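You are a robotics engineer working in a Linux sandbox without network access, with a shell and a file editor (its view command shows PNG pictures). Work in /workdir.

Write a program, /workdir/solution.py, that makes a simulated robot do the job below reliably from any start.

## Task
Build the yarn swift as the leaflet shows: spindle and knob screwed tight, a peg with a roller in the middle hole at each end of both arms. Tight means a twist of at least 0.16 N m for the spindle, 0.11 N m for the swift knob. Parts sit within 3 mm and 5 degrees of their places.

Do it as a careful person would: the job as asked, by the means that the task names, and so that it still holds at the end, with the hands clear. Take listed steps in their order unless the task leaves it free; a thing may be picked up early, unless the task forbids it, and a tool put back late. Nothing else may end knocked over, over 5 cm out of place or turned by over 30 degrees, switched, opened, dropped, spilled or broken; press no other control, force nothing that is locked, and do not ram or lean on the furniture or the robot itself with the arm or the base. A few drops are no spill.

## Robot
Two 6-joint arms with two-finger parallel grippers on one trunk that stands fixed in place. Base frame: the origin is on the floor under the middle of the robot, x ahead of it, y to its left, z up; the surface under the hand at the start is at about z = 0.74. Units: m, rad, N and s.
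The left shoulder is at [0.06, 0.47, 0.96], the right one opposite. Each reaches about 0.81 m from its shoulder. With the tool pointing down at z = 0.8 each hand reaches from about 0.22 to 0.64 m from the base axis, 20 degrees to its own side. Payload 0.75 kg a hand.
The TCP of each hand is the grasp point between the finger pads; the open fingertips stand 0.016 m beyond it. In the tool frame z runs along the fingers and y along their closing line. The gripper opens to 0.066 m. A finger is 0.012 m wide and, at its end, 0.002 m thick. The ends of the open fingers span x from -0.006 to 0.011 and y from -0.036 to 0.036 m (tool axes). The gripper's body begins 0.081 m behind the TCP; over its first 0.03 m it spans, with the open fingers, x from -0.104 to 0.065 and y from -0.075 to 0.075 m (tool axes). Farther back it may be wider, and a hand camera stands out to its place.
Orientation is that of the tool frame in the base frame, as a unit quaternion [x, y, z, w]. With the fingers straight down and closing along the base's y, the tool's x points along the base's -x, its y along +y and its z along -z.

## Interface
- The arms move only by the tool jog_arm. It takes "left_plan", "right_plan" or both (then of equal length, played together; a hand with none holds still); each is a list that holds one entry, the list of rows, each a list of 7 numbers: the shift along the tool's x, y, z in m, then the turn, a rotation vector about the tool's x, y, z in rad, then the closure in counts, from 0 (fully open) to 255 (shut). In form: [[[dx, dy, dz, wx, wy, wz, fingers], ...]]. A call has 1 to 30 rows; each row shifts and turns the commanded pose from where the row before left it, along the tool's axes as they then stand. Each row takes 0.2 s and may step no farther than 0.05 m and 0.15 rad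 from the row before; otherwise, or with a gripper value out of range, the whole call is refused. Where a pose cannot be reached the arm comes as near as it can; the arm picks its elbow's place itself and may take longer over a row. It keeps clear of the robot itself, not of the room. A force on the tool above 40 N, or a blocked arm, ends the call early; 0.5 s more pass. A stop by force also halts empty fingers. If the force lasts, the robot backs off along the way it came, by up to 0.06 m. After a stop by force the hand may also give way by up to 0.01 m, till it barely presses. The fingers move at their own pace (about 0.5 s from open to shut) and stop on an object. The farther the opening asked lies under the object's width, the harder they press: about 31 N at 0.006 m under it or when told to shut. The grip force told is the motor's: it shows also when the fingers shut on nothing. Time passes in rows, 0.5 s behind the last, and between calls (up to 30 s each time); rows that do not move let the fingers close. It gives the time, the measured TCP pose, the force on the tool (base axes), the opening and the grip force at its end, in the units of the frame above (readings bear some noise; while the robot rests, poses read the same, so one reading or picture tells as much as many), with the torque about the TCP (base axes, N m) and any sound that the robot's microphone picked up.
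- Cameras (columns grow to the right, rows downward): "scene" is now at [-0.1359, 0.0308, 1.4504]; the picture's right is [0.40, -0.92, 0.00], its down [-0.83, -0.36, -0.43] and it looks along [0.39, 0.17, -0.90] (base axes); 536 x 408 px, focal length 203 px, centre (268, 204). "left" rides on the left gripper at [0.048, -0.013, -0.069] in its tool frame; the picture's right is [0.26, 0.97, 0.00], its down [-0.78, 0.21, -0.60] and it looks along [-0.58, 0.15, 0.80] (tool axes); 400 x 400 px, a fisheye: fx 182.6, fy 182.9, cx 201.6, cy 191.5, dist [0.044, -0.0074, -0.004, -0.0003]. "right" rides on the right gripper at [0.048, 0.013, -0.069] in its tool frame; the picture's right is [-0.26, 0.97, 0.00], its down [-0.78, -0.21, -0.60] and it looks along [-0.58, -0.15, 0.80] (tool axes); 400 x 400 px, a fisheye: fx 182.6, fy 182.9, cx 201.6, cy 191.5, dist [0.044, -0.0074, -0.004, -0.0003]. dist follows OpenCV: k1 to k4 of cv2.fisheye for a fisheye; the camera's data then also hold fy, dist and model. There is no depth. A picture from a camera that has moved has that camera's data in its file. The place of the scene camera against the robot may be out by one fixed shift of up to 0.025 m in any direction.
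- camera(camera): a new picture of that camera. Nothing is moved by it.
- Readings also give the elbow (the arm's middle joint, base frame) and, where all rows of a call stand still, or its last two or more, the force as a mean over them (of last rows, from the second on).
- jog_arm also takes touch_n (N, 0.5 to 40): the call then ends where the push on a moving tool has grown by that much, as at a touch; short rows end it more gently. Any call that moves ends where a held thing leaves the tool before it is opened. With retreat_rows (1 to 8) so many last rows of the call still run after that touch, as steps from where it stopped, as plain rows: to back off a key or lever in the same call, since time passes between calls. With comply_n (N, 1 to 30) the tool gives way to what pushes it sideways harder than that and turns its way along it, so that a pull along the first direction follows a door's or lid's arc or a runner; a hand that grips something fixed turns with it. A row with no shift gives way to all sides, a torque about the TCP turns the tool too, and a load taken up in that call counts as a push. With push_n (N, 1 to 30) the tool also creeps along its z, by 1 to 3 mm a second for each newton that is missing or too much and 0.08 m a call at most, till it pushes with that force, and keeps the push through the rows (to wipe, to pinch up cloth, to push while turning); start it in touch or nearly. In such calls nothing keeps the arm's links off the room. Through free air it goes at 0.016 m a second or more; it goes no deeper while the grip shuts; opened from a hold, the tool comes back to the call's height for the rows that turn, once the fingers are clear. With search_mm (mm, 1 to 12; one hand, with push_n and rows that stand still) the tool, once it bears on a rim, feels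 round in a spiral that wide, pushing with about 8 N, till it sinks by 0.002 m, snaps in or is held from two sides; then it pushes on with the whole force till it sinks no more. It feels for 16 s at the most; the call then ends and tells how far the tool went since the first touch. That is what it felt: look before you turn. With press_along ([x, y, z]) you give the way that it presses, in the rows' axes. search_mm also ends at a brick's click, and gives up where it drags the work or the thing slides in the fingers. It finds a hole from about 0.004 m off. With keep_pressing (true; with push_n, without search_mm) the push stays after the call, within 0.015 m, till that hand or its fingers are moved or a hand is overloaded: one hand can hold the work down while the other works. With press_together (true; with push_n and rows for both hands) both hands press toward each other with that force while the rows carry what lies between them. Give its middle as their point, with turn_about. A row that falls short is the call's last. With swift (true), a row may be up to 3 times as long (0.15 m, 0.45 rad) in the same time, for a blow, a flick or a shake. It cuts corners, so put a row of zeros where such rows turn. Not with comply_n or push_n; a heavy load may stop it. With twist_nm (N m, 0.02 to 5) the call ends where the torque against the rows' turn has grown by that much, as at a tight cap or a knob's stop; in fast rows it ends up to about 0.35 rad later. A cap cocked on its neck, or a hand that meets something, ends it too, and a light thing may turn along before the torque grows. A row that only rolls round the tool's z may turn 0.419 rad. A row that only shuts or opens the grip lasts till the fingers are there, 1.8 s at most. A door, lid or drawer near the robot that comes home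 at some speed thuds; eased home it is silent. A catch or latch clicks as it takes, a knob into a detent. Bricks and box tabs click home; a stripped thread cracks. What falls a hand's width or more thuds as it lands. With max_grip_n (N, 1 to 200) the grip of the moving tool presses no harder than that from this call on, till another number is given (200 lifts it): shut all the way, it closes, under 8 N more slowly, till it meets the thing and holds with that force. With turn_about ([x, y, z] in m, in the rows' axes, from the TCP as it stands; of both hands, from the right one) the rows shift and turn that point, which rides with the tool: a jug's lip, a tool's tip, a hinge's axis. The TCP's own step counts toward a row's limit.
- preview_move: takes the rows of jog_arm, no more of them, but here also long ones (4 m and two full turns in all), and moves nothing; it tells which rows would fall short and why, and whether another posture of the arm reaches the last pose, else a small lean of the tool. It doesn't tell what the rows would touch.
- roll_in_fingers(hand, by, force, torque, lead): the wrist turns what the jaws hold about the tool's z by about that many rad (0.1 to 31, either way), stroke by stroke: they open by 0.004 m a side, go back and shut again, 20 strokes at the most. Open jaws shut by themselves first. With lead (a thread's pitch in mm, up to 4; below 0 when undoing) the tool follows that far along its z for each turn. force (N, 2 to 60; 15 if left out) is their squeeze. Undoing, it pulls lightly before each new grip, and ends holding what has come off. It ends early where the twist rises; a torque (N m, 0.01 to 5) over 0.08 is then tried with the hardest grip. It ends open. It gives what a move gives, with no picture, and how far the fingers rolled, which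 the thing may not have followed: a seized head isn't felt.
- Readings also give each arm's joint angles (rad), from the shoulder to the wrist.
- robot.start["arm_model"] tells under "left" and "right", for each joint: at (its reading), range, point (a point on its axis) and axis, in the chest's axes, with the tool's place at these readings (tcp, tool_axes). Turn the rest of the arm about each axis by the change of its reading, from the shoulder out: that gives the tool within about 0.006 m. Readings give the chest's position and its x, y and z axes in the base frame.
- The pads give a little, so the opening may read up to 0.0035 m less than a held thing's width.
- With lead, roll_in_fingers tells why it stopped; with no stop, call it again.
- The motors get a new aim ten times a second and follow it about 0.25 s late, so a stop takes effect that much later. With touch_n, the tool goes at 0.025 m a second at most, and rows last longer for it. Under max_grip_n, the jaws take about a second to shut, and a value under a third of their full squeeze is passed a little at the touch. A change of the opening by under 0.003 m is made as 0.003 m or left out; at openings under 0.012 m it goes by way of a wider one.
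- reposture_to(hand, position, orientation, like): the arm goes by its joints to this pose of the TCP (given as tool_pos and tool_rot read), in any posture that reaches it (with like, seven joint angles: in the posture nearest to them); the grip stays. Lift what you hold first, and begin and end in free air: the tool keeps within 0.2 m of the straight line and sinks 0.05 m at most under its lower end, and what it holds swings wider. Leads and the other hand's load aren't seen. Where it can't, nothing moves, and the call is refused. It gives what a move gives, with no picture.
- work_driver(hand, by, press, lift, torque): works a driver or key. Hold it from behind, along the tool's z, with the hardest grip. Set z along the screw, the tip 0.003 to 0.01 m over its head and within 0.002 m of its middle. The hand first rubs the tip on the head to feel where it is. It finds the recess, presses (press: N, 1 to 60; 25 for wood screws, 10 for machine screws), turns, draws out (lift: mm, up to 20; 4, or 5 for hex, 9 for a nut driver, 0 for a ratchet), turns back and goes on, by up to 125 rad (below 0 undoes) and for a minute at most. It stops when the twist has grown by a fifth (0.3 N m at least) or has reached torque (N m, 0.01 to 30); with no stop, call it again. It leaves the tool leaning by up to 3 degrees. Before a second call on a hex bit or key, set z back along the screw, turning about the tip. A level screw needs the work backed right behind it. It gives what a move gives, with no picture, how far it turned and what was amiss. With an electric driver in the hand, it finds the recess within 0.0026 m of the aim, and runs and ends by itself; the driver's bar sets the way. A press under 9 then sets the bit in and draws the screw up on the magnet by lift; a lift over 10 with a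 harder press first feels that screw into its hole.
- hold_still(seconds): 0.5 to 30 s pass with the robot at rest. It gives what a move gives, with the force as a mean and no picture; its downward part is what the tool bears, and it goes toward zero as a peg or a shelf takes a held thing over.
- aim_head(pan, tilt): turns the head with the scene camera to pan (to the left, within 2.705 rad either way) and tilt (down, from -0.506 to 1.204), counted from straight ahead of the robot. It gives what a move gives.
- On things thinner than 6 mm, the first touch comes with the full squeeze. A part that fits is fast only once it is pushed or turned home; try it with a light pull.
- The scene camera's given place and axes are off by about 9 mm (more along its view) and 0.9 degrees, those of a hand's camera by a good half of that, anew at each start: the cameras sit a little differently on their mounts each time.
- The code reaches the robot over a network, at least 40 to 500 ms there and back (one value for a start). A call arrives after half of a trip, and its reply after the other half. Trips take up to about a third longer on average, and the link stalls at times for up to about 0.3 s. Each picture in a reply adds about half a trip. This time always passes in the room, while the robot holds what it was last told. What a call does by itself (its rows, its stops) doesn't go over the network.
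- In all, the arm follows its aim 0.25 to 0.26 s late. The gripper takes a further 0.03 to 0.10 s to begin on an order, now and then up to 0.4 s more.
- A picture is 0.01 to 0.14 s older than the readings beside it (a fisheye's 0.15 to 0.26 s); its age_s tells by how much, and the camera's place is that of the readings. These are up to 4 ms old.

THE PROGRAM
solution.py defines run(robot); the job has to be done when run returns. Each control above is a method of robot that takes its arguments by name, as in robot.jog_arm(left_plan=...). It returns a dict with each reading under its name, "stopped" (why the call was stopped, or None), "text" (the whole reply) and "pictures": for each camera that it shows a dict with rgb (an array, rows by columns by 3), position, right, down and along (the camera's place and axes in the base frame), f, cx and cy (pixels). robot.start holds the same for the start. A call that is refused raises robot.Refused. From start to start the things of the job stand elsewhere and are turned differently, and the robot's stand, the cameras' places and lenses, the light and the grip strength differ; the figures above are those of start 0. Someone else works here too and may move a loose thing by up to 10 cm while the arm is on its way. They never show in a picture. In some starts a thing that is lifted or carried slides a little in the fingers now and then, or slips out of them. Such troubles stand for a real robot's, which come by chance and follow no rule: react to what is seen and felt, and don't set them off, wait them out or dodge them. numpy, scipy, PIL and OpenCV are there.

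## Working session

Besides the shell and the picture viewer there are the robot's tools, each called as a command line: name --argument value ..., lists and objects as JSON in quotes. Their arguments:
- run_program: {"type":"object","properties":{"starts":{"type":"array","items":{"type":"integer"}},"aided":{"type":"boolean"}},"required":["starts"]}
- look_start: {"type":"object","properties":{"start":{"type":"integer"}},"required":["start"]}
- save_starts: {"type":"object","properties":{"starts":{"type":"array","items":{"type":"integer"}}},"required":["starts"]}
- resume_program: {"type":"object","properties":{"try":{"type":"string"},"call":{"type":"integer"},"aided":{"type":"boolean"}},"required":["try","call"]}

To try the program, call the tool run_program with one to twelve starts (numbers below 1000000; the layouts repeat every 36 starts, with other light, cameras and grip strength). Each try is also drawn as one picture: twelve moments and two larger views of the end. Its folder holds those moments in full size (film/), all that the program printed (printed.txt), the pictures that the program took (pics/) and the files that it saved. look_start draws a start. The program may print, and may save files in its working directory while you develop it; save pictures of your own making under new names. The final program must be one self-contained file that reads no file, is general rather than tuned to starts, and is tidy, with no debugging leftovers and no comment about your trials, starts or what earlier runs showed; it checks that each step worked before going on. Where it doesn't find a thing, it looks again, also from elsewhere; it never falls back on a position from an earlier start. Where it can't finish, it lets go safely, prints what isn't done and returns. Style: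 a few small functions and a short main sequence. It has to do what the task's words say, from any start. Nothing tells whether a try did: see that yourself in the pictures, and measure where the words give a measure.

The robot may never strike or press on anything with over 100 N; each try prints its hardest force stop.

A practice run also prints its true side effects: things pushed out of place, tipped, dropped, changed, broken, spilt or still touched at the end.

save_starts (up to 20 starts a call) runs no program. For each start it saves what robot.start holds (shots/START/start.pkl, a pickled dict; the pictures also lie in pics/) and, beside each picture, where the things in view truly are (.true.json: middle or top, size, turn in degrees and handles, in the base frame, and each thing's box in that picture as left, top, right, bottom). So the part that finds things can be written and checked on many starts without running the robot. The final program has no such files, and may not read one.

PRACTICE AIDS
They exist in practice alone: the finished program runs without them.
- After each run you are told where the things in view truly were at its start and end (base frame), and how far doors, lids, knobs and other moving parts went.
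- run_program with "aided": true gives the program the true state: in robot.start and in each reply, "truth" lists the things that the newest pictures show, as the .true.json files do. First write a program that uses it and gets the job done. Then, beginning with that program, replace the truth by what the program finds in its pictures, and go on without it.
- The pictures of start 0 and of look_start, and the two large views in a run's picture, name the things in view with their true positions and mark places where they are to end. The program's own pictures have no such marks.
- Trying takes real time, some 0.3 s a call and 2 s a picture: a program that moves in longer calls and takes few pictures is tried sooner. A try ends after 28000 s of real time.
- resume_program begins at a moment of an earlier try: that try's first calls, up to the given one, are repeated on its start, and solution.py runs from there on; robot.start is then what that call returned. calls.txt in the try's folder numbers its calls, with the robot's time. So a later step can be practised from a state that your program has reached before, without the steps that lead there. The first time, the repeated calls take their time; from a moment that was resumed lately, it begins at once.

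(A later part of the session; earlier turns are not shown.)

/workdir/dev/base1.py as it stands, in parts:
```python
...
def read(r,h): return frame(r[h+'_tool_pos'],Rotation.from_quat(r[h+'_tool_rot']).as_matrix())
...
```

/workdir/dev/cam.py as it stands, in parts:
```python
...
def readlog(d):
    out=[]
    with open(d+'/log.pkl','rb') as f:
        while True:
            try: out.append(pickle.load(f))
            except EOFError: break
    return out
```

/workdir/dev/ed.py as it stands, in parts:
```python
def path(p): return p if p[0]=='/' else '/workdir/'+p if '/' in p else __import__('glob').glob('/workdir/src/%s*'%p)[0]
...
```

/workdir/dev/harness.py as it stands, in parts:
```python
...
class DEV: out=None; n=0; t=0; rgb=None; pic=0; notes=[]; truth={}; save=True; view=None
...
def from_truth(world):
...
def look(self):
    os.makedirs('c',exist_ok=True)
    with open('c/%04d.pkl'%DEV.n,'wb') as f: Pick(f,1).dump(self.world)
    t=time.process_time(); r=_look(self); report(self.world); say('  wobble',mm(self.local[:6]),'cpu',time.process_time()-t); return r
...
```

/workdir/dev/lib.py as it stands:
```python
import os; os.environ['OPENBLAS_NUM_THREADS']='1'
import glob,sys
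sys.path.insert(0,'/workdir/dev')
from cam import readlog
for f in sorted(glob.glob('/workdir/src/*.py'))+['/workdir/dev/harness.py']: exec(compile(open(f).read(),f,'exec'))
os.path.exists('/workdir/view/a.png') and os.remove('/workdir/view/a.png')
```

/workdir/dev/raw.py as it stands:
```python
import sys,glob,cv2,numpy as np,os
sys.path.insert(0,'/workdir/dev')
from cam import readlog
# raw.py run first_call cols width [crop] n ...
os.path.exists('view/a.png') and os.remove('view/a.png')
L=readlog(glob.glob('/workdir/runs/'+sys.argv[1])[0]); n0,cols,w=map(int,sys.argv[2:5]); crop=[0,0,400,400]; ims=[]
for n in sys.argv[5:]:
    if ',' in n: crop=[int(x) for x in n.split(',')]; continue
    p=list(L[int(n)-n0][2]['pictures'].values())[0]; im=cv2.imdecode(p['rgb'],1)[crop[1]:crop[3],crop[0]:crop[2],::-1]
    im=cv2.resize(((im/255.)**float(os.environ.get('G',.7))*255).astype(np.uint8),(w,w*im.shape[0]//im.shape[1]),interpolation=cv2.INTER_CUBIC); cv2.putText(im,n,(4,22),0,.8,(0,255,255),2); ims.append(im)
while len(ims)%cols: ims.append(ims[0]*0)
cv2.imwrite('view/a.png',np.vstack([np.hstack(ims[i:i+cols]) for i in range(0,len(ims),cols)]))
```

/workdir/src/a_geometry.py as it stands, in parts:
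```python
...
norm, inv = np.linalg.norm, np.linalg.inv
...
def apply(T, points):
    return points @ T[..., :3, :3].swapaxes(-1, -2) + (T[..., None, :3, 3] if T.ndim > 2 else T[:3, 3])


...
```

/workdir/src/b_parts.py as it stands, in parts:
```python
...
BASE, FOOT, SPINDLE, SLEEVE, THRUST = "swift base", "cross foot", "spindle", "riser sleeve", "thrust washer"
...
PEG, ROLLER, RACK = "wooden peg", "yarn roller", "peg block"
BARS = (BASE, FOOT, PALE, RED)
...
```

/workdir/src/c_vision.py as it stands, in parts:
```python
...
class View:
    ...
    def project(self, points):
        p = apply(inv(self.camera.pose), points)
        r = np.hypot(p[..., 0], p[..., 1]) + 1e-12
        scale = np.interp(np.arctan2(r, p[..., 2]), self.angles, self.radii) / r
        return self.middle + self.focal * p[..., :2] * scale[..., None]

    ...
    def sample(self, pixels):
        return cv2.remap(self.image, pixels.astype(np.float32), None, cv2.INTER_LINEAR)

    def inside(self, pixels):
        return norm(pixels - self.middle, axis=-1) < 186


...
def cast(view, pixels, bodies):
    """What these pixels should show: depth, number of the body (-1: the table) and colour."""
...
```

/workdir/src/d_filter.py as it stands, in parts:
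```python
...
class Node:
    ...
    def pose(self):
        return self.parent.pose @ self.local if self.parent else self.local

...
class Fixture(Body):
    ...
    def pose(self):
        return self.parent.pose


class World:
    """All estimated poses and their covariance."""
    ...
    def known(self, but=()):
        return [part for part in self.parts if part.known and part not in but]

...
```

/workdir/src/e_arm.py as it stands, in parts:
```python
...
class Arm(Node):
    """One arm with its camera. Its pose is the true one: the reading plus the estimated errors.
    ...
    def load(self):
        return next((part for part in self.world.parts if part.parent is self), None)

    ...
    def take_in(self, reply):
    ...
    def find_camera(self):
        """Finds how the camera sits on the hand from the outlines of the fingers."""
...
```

View /workdir/view/map0.png

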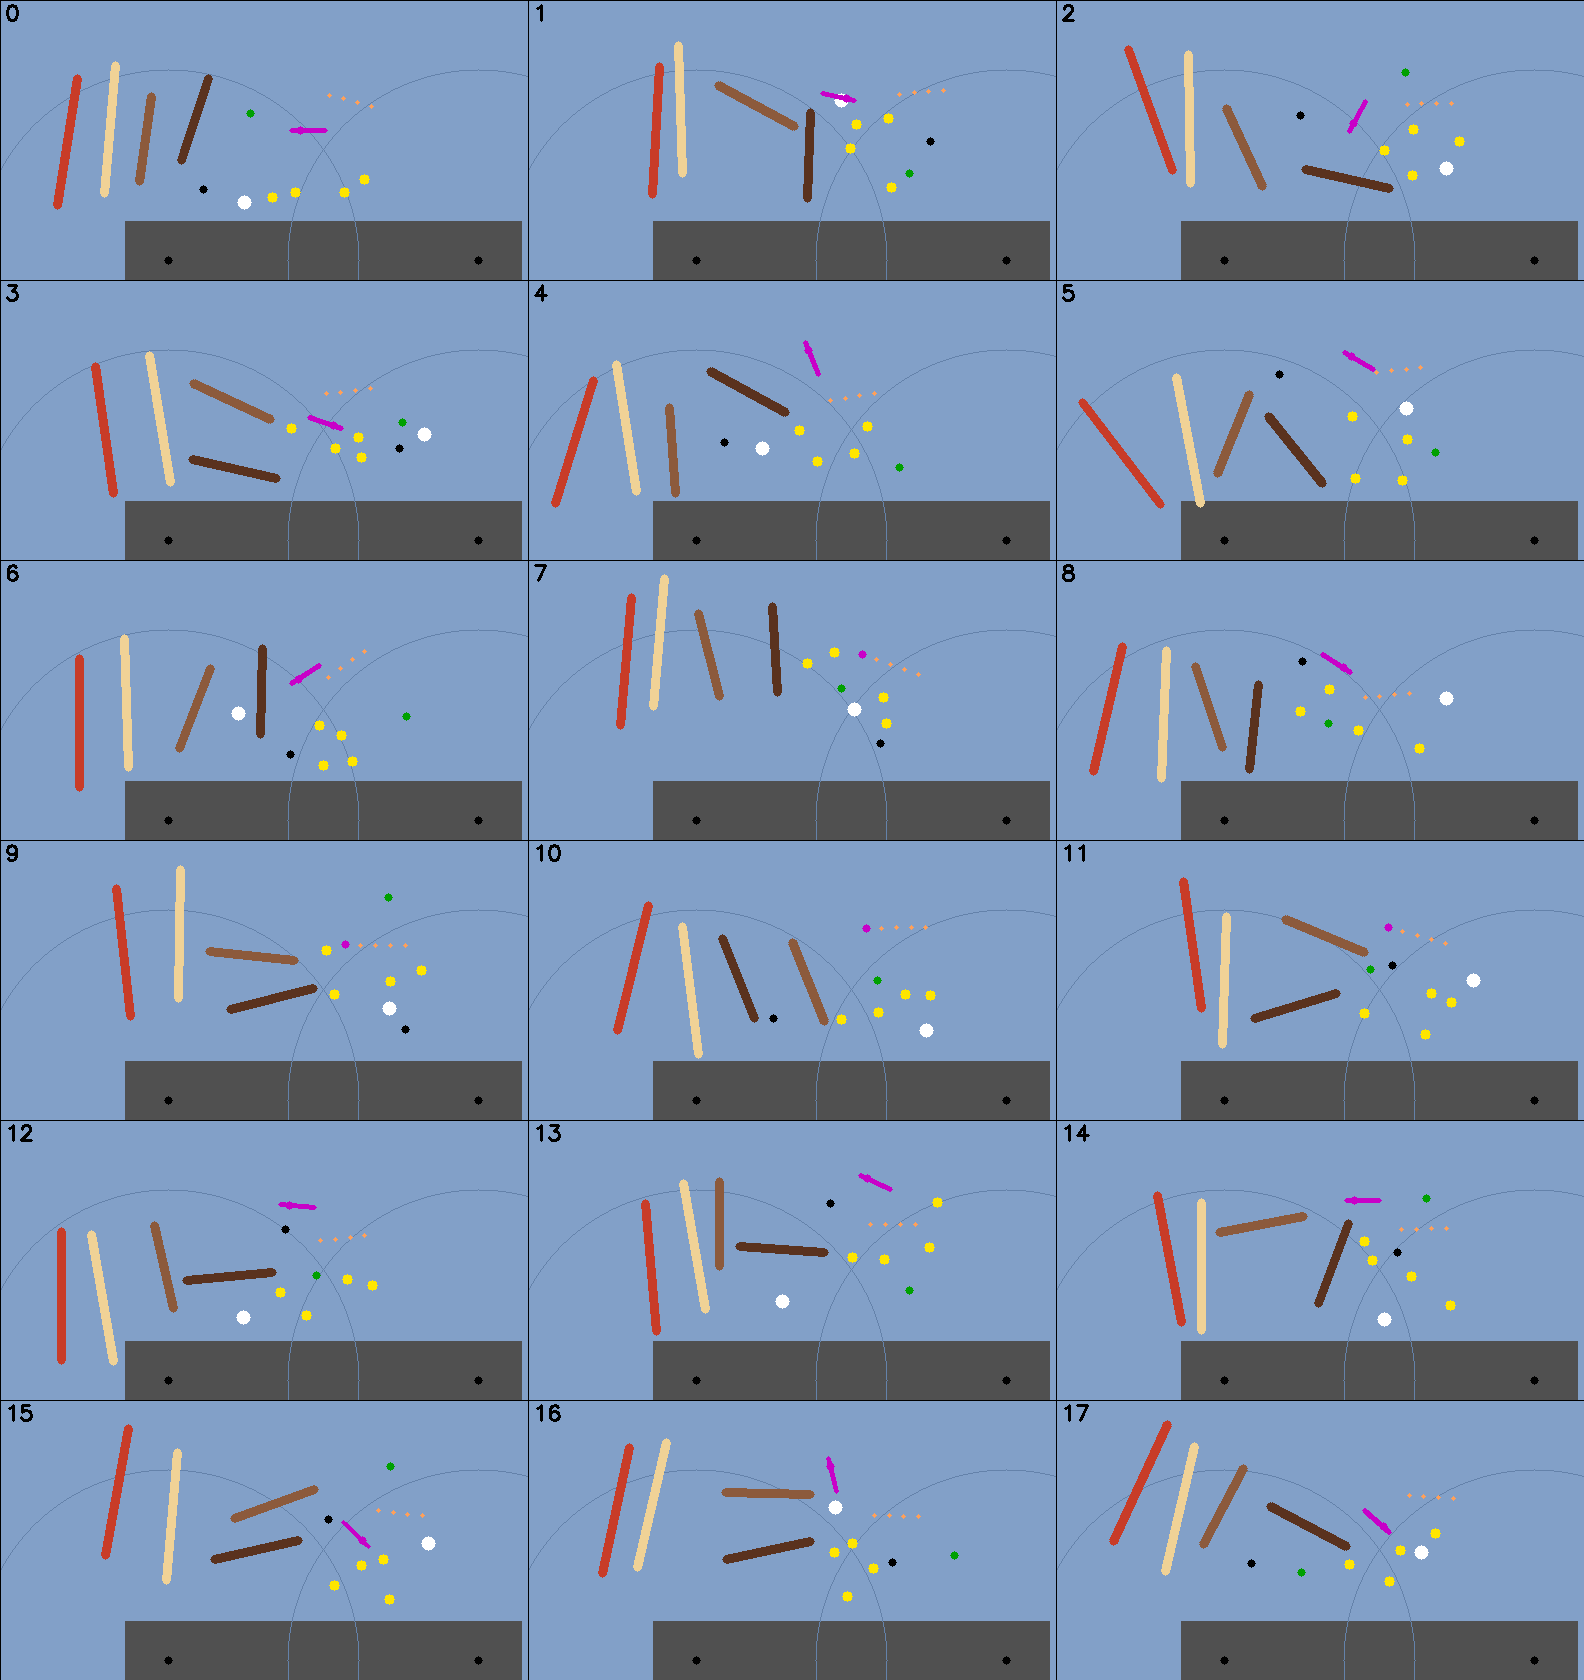

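View /workdir/start0/pics/000_scene.png

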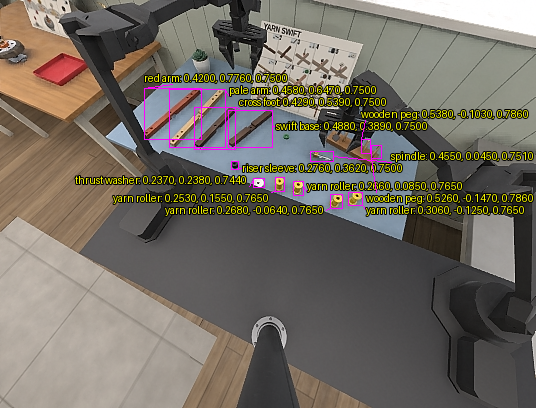

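```bash
cd /workdir; python3 - <<'E'
import sys; sys.path.insert(0,'dev')
from cam import readlog
L=readlog('runs/030_start108')
print([(i,kw['camera']) for i,(n,kw,r) in enumerate(L) if n=='camera'])
E
```

```text
[(6, 'right'), (8, 'right'), (10, 'right'), (13, 'left'), (15, 'left'), (17, 'left'), (19, 'scene'), (21, 'left'), (23, 'left'), (25, 'left'), (27, 'left'), (29, 'left'), (31, 'left'), (33, 'left'), (35, 'left'), (37, 'left'), (39, 'left'), (42, 'right'), (44, 'right'), (46, 'right'), (48, 'right'), (50, 'right'), (52, 'right'), (54, 'left'), (56, 'left'), (58, 'left')]
```

```bash
cd /workdir; G=1 python3 dev/raw.py 030_start108 0 5 380 21 23 25 27 29 31 33 35 37 39 42 44 46 48 50 52 54 56 58
```

```text
(no output)
```

View /workdir/view/a.png

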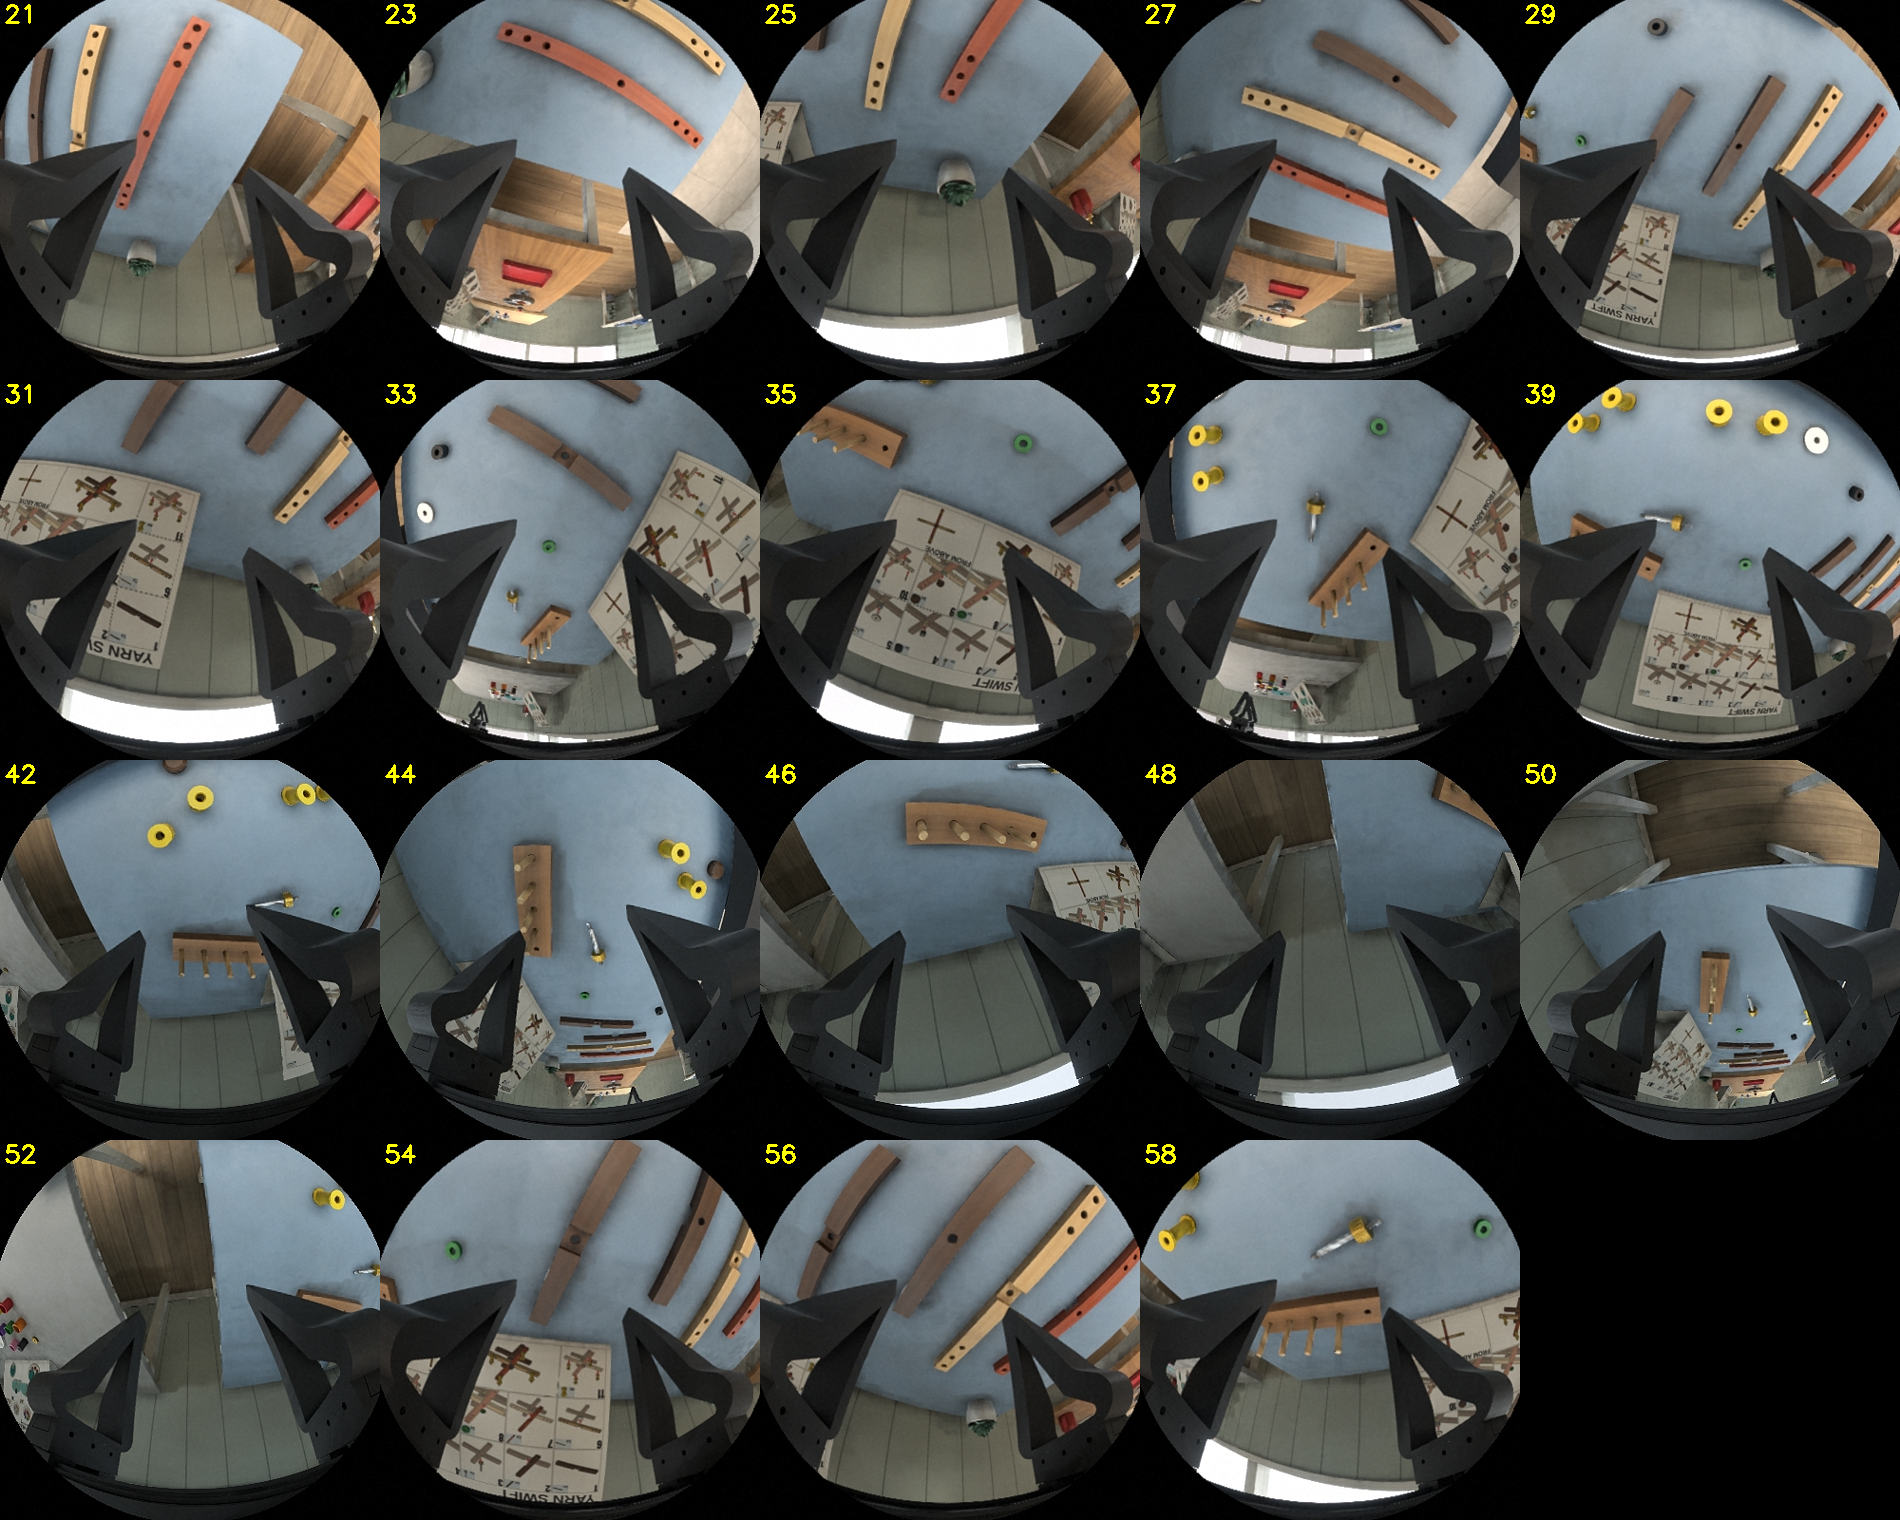

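```bash
cd /workdir; cp -r src /tmp/src_bak_031; cat > dev/replay.py <<'E'
class Replay:
    def __init__(s,d):
        s.log=readlog(d); s.start=s.log[0][2]; s.i=0
    def reply(s,i):
        r=dict(s.log[i][2])
        if s.log[i][0]=='camera':
            c=s.log[i][1]['camera']; p=dict(r['pictures'][c]); p['rgb']=DEV.rgb=cv2.imdecode(p['rgb'],1); r['pictures']={c:p}; DEV.pic=i
        DEV.n=i
        return r
    def camera(s,camera):
        s.i=next(i for i in range(s.i+1,len(s.log)) if s.log[i][0]=='camera' and s.log[i][1]['camera']==camera); return s.reply(s.i)
    def jog_arm(s,**kw):
        return s.reply(next(i for i in range(s.i+1,len(s.log)) if s.log[i][0]=='camera')-1)
def survey_views(d):
    r=Replay(d); world=World(); L,R=Arm(world,r,'left'),Arm(world,r,'right')
    for A in (R,L): A.find_camera()
    def views():
        for i in range(r.i+1,len(r.log)):
            n,kw,rep=r.log[i]
            if n=='camera' and kw['camera']!='scene':
                A=L if kw['camera']=='left' else R
                for B in (L,R): B.take_in(r.log[i-1][2])
                yield i,A
    return world,views()
ALLT=pickle.load(open('/workdir/dev/allt.pkl','rb'))
E
cat > /tmp/t.py <<'E'
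exec(open('/workdir/dev/lib.py').read()); exec(open('/workdir/dev/replay.py').read())
DEV.save=False; os.chdir('/tmp')
import collections
C=collections.defaultdict(list); F=collections.defaultdict(list); T=[]
for s in range(108,120):
    world,views=survey_views('/workdir/runs/030_start%d'%s); start_number=lambda:s; from_truth(world)
    for i,A in views:
        seen=A.look(); v=A.view; eye=v.camera.pose[:3,3]; T.append([s,i,*A.table_colour])
        for p in world.known():
            if p.shown>8 and norm((p.centre-eye)[:2])<.3: F[p.kind].append(p.found)
        for p in seen:
            if norm((p.centre-eye)[:2])>.3: continue
            if p.kind==SPINDLE: pts=(apply(p.pose,np.array([0,0,.026]))+[0,0,.013])[None] if p.pose[2,2]<.5 else apply(p.pose,np.array([[.01,0,.034],[-.01,0,.034],[0,.01,.034],[0,-.01,.034]]))
            elif p.kind==PEG: pts=apply(p.pose,np.array([[0,0,.085]]))
            elif p.kind in BARS or p.kind==RACK: pts=apply(p.pose,np.array([[x,y,p.high[2]] for x in(-.1,-.06,.06,.1) for y in (-.5*p.high[1],.5*p.high[1])]))
            else: pts=apply(p.pose,np.array([[x*p.high[0],y*p.high[0],p.high[2]] for x,y in((.65,0),(-.65,0),(0,.65),(0,-.65))]))
            px=v.project(pts); ok=v.inside(px)&(cast(v,px,v.screens)[1]<0)
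            if ok.any(): C[p.kind].append(np.log(np.median(v.sample(px[None,ok])[0],0)/p.solids[0].colour[:3]))
np.set_printoptions(precision=2)
for k,c in C.items():
    c=np.array(c); l=c.mean(1); h=c-l[:,None]
    print('%-14s'%k,len(c),'light',np.percentile(l,[2,16,50,84,98]),'hue',h.mean(0),np.percentile(norm(h,axis=1),[50,90,98]),'found',np.percentile(F[k],[5,25,50,75]))
T=np.array(T); 
for s in range(108,120): t=T[T[:,0]==s]; print(s,t[:,3].astype(int),t[:,4]/t[:,2])
E
time python3 /tmp/t.py
```

```text
cross foot     76 light [-0.15 -0.06 -0.    0.09  0.18] hue [-0.01 -0.    0.02] [0.02 0.05 0.09] found [0.43 0.79 0.92 0.98]
pale arm       65 light [-0.14 -0.03  0.03  0.1   0.16] hue [ 0. -0.  0.] [0.02 0.05 0.06] found [0.53 0.9  0.95 0.98]
red arm        53 light [-0.19 -0.09 -0.03  0.08  0.25] hue [-0.01 -0.    0.01] [0.04 0.08 0.12] found [0.81 0.91 0.95 0.99]
swift base     71 light [-0.13 -0.05  0.05  0.16  0.28] hue [-0.01 -0.    0.02] [0.02 0.07 0.09] found [0.52 0.74 0.88 0.96]
riser sleeve   42 light [-0.23 -0.13  0.    0.18  0.3 ] hue [-0.  0. -0.] [0.02 0.04 0.05] found [0.92 1.   1.   1.  ]
thrust washer  46 light [-0.36 -0.07  0.03  0.08  0.2 ] hue [ 0.01  0.   -0.01] [0.03 0.04 0.06] found [0.92 0.97 0.99 1.  ]
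top washer     51 light [-0.21 -0.01  0.06  0.14  0.38] hue [ 0.02 -0.04  0.02] [0.05 0.13 0.16] found [0.89 0.99 1.   1.  ]
wooden peg     169 light [-0.24 -0.07  0.05  0.16  0.25] hue [-0.04 -0.01  0.05] [0.05 0.14 0.19] found [0.87 0.97 1.   1.  ]
peg block      73 light [-0.24 -0.14 -0.04  0.07  0.19] hue [-0.01 -0.01  0.02] [0.03 0.08 0.11] found [0.31 0.81 0.93 0.98]
spindle        43 light [-0.27 -0.14 -0.02  0.12  0.27] hue [-0.01 -0.03  0.03] [0.06 0.13 0.2 ] found [0.   0.04 0.68 0.85]
yarn roller    180 light [-0.06  0.02  0.12  0.23  0.33] hue [-0.02 -0.04  0.06] [0.09 0.26 0.41] found [0.78 0.87 0.92 0.95]
swift knob     10 light [-0.24 -0.11 -0.02  0.04  0.1 ] hue [-0.01 -0.    0.02] [0.02 0.07 0.1 ] found [0.78 1.   1.   1.  ]
108 [163 148 122 132 159 124 138 119 140 159 138 139 114 114 133 147 130 129 143] [1.11 1.15 1.18 1.16 1.18 1.2  1.2  1.19 1.18 1.18 1.26 1.27 1.32 1.33 1.25 1.28 1.2  1.19 1.2 ]
109 [154 144 132 124 140 132 139 131 124 136 145 156 104 106 141 150 134 130 120] [1.19 1.15 1.19 1.14 1.17 1.18 1.18 1.2  1.19 1.17 1.22 1.2  1.25 1.25 1.2  1.23 1.18 1.18 1.2 ]
110 [140 146 104 142 165 121 145 119 156 155 164 153  94 100 152 166 147 151 130] [1.23 1.21 1.23 1.21 1.24 1.23 1.2  1.21 1.2  1.21 1.29 1.24 1.27 1.3  1.26 1.28 1.22 1.23 1.14]
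111 [174 146 141 145 151 143 148 145 145 149 155 138 123 108 146 145 148 148 133] [1.32 1.31 1.32 1.29 1.31 1.3  1.3  1.31 1.31 1.3  1.16 1.17 1.2  1.2  1.16 1.18 1.31 1.29 1.18]
112 [122 115  84 121 142  93 119  91 130 148 143 128 101 113 120 130 125 137  84] [1.24 1.17 1.24 1.22 1.25 1.24 1.22 1.24 1.23 1.23 1.16 1.19 1.2  1.21 1.17 1.19 1.23 1.26 1.24]
113 [106  98  88 101 112  96  98  88 115 126 131 100  79  75 110 116 111 110  86] [1.15 1.15 1.15 1.16 1.18 1.15 1.16 1.16 1.17 1.19 1.23 1.21 1.19 1.19 1.21 1.24 1.19 1.18 1.15]
114 [160 161 167 157 171 160 178 152 158 161 175 173 153 153 169 179 145 167 153] [1.19 1.18 1.2  1.17 1.2  1.17 1.17 1.2  1.19 1.19 1.22 1.2  1.22 1.23 1.21 1.22 1.2  1.18 1.2 ]
115 [140 147 146 140 153 136 146 150 139 142 143 146 125 120 142 144 133 139 106] [1.3  1.22 1.29 1.23 1.28 1.29 1.27 1.27 1.28 1.28 1.35 1.33 1.37 1.37 1.34 1.36 1.29 1.28 1.37]
116 [141 127 121 127 146 123 131 132 131 140 130 137 112 105 121 142 151 139 125] [1.22 1.21 1.26 1.22 1.25 1.25 1.24 1.28 1.24 1.25 1.23 1.23 1.26 1.27 1.25 1.25 1.24 1.26 1.26]
117 [188 193 154 185 176 158 174 168 162 179 135 142 121 130 136 143 159 174 119] [1.22 1.18 1.21 1.17 1.21 1.2  1.15 1.2  1.16 1.2  1.18 1.15 1.21 1.21 1.14 1.18 1.21 1.17 1.2 ]
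118 [163 152 145 153 160 132 151 144 158 172 172 152 146 128 166 185 162 154 127] [1.37 1.36 1.38 1.36 1.37 1.39 1.36 1.4  1.37 1.36 1.25 1.26 1.29 1.29 1.26 1.25 1.37 1.37 1.31]
119 [164 150 131 148 150 126 145 125 151 155 134 152 109 114 139 125 154 142  96] [1.18 1.16 1.19 1.13 1.17 1.18 1.17 1.18 1.18 1.17 1.18 1.18 1.21 1.21 1.17 1.19 1.18 1.18 1.19]
real	0m28.975s
user	0m27.465s
sys	0m1.332s
```

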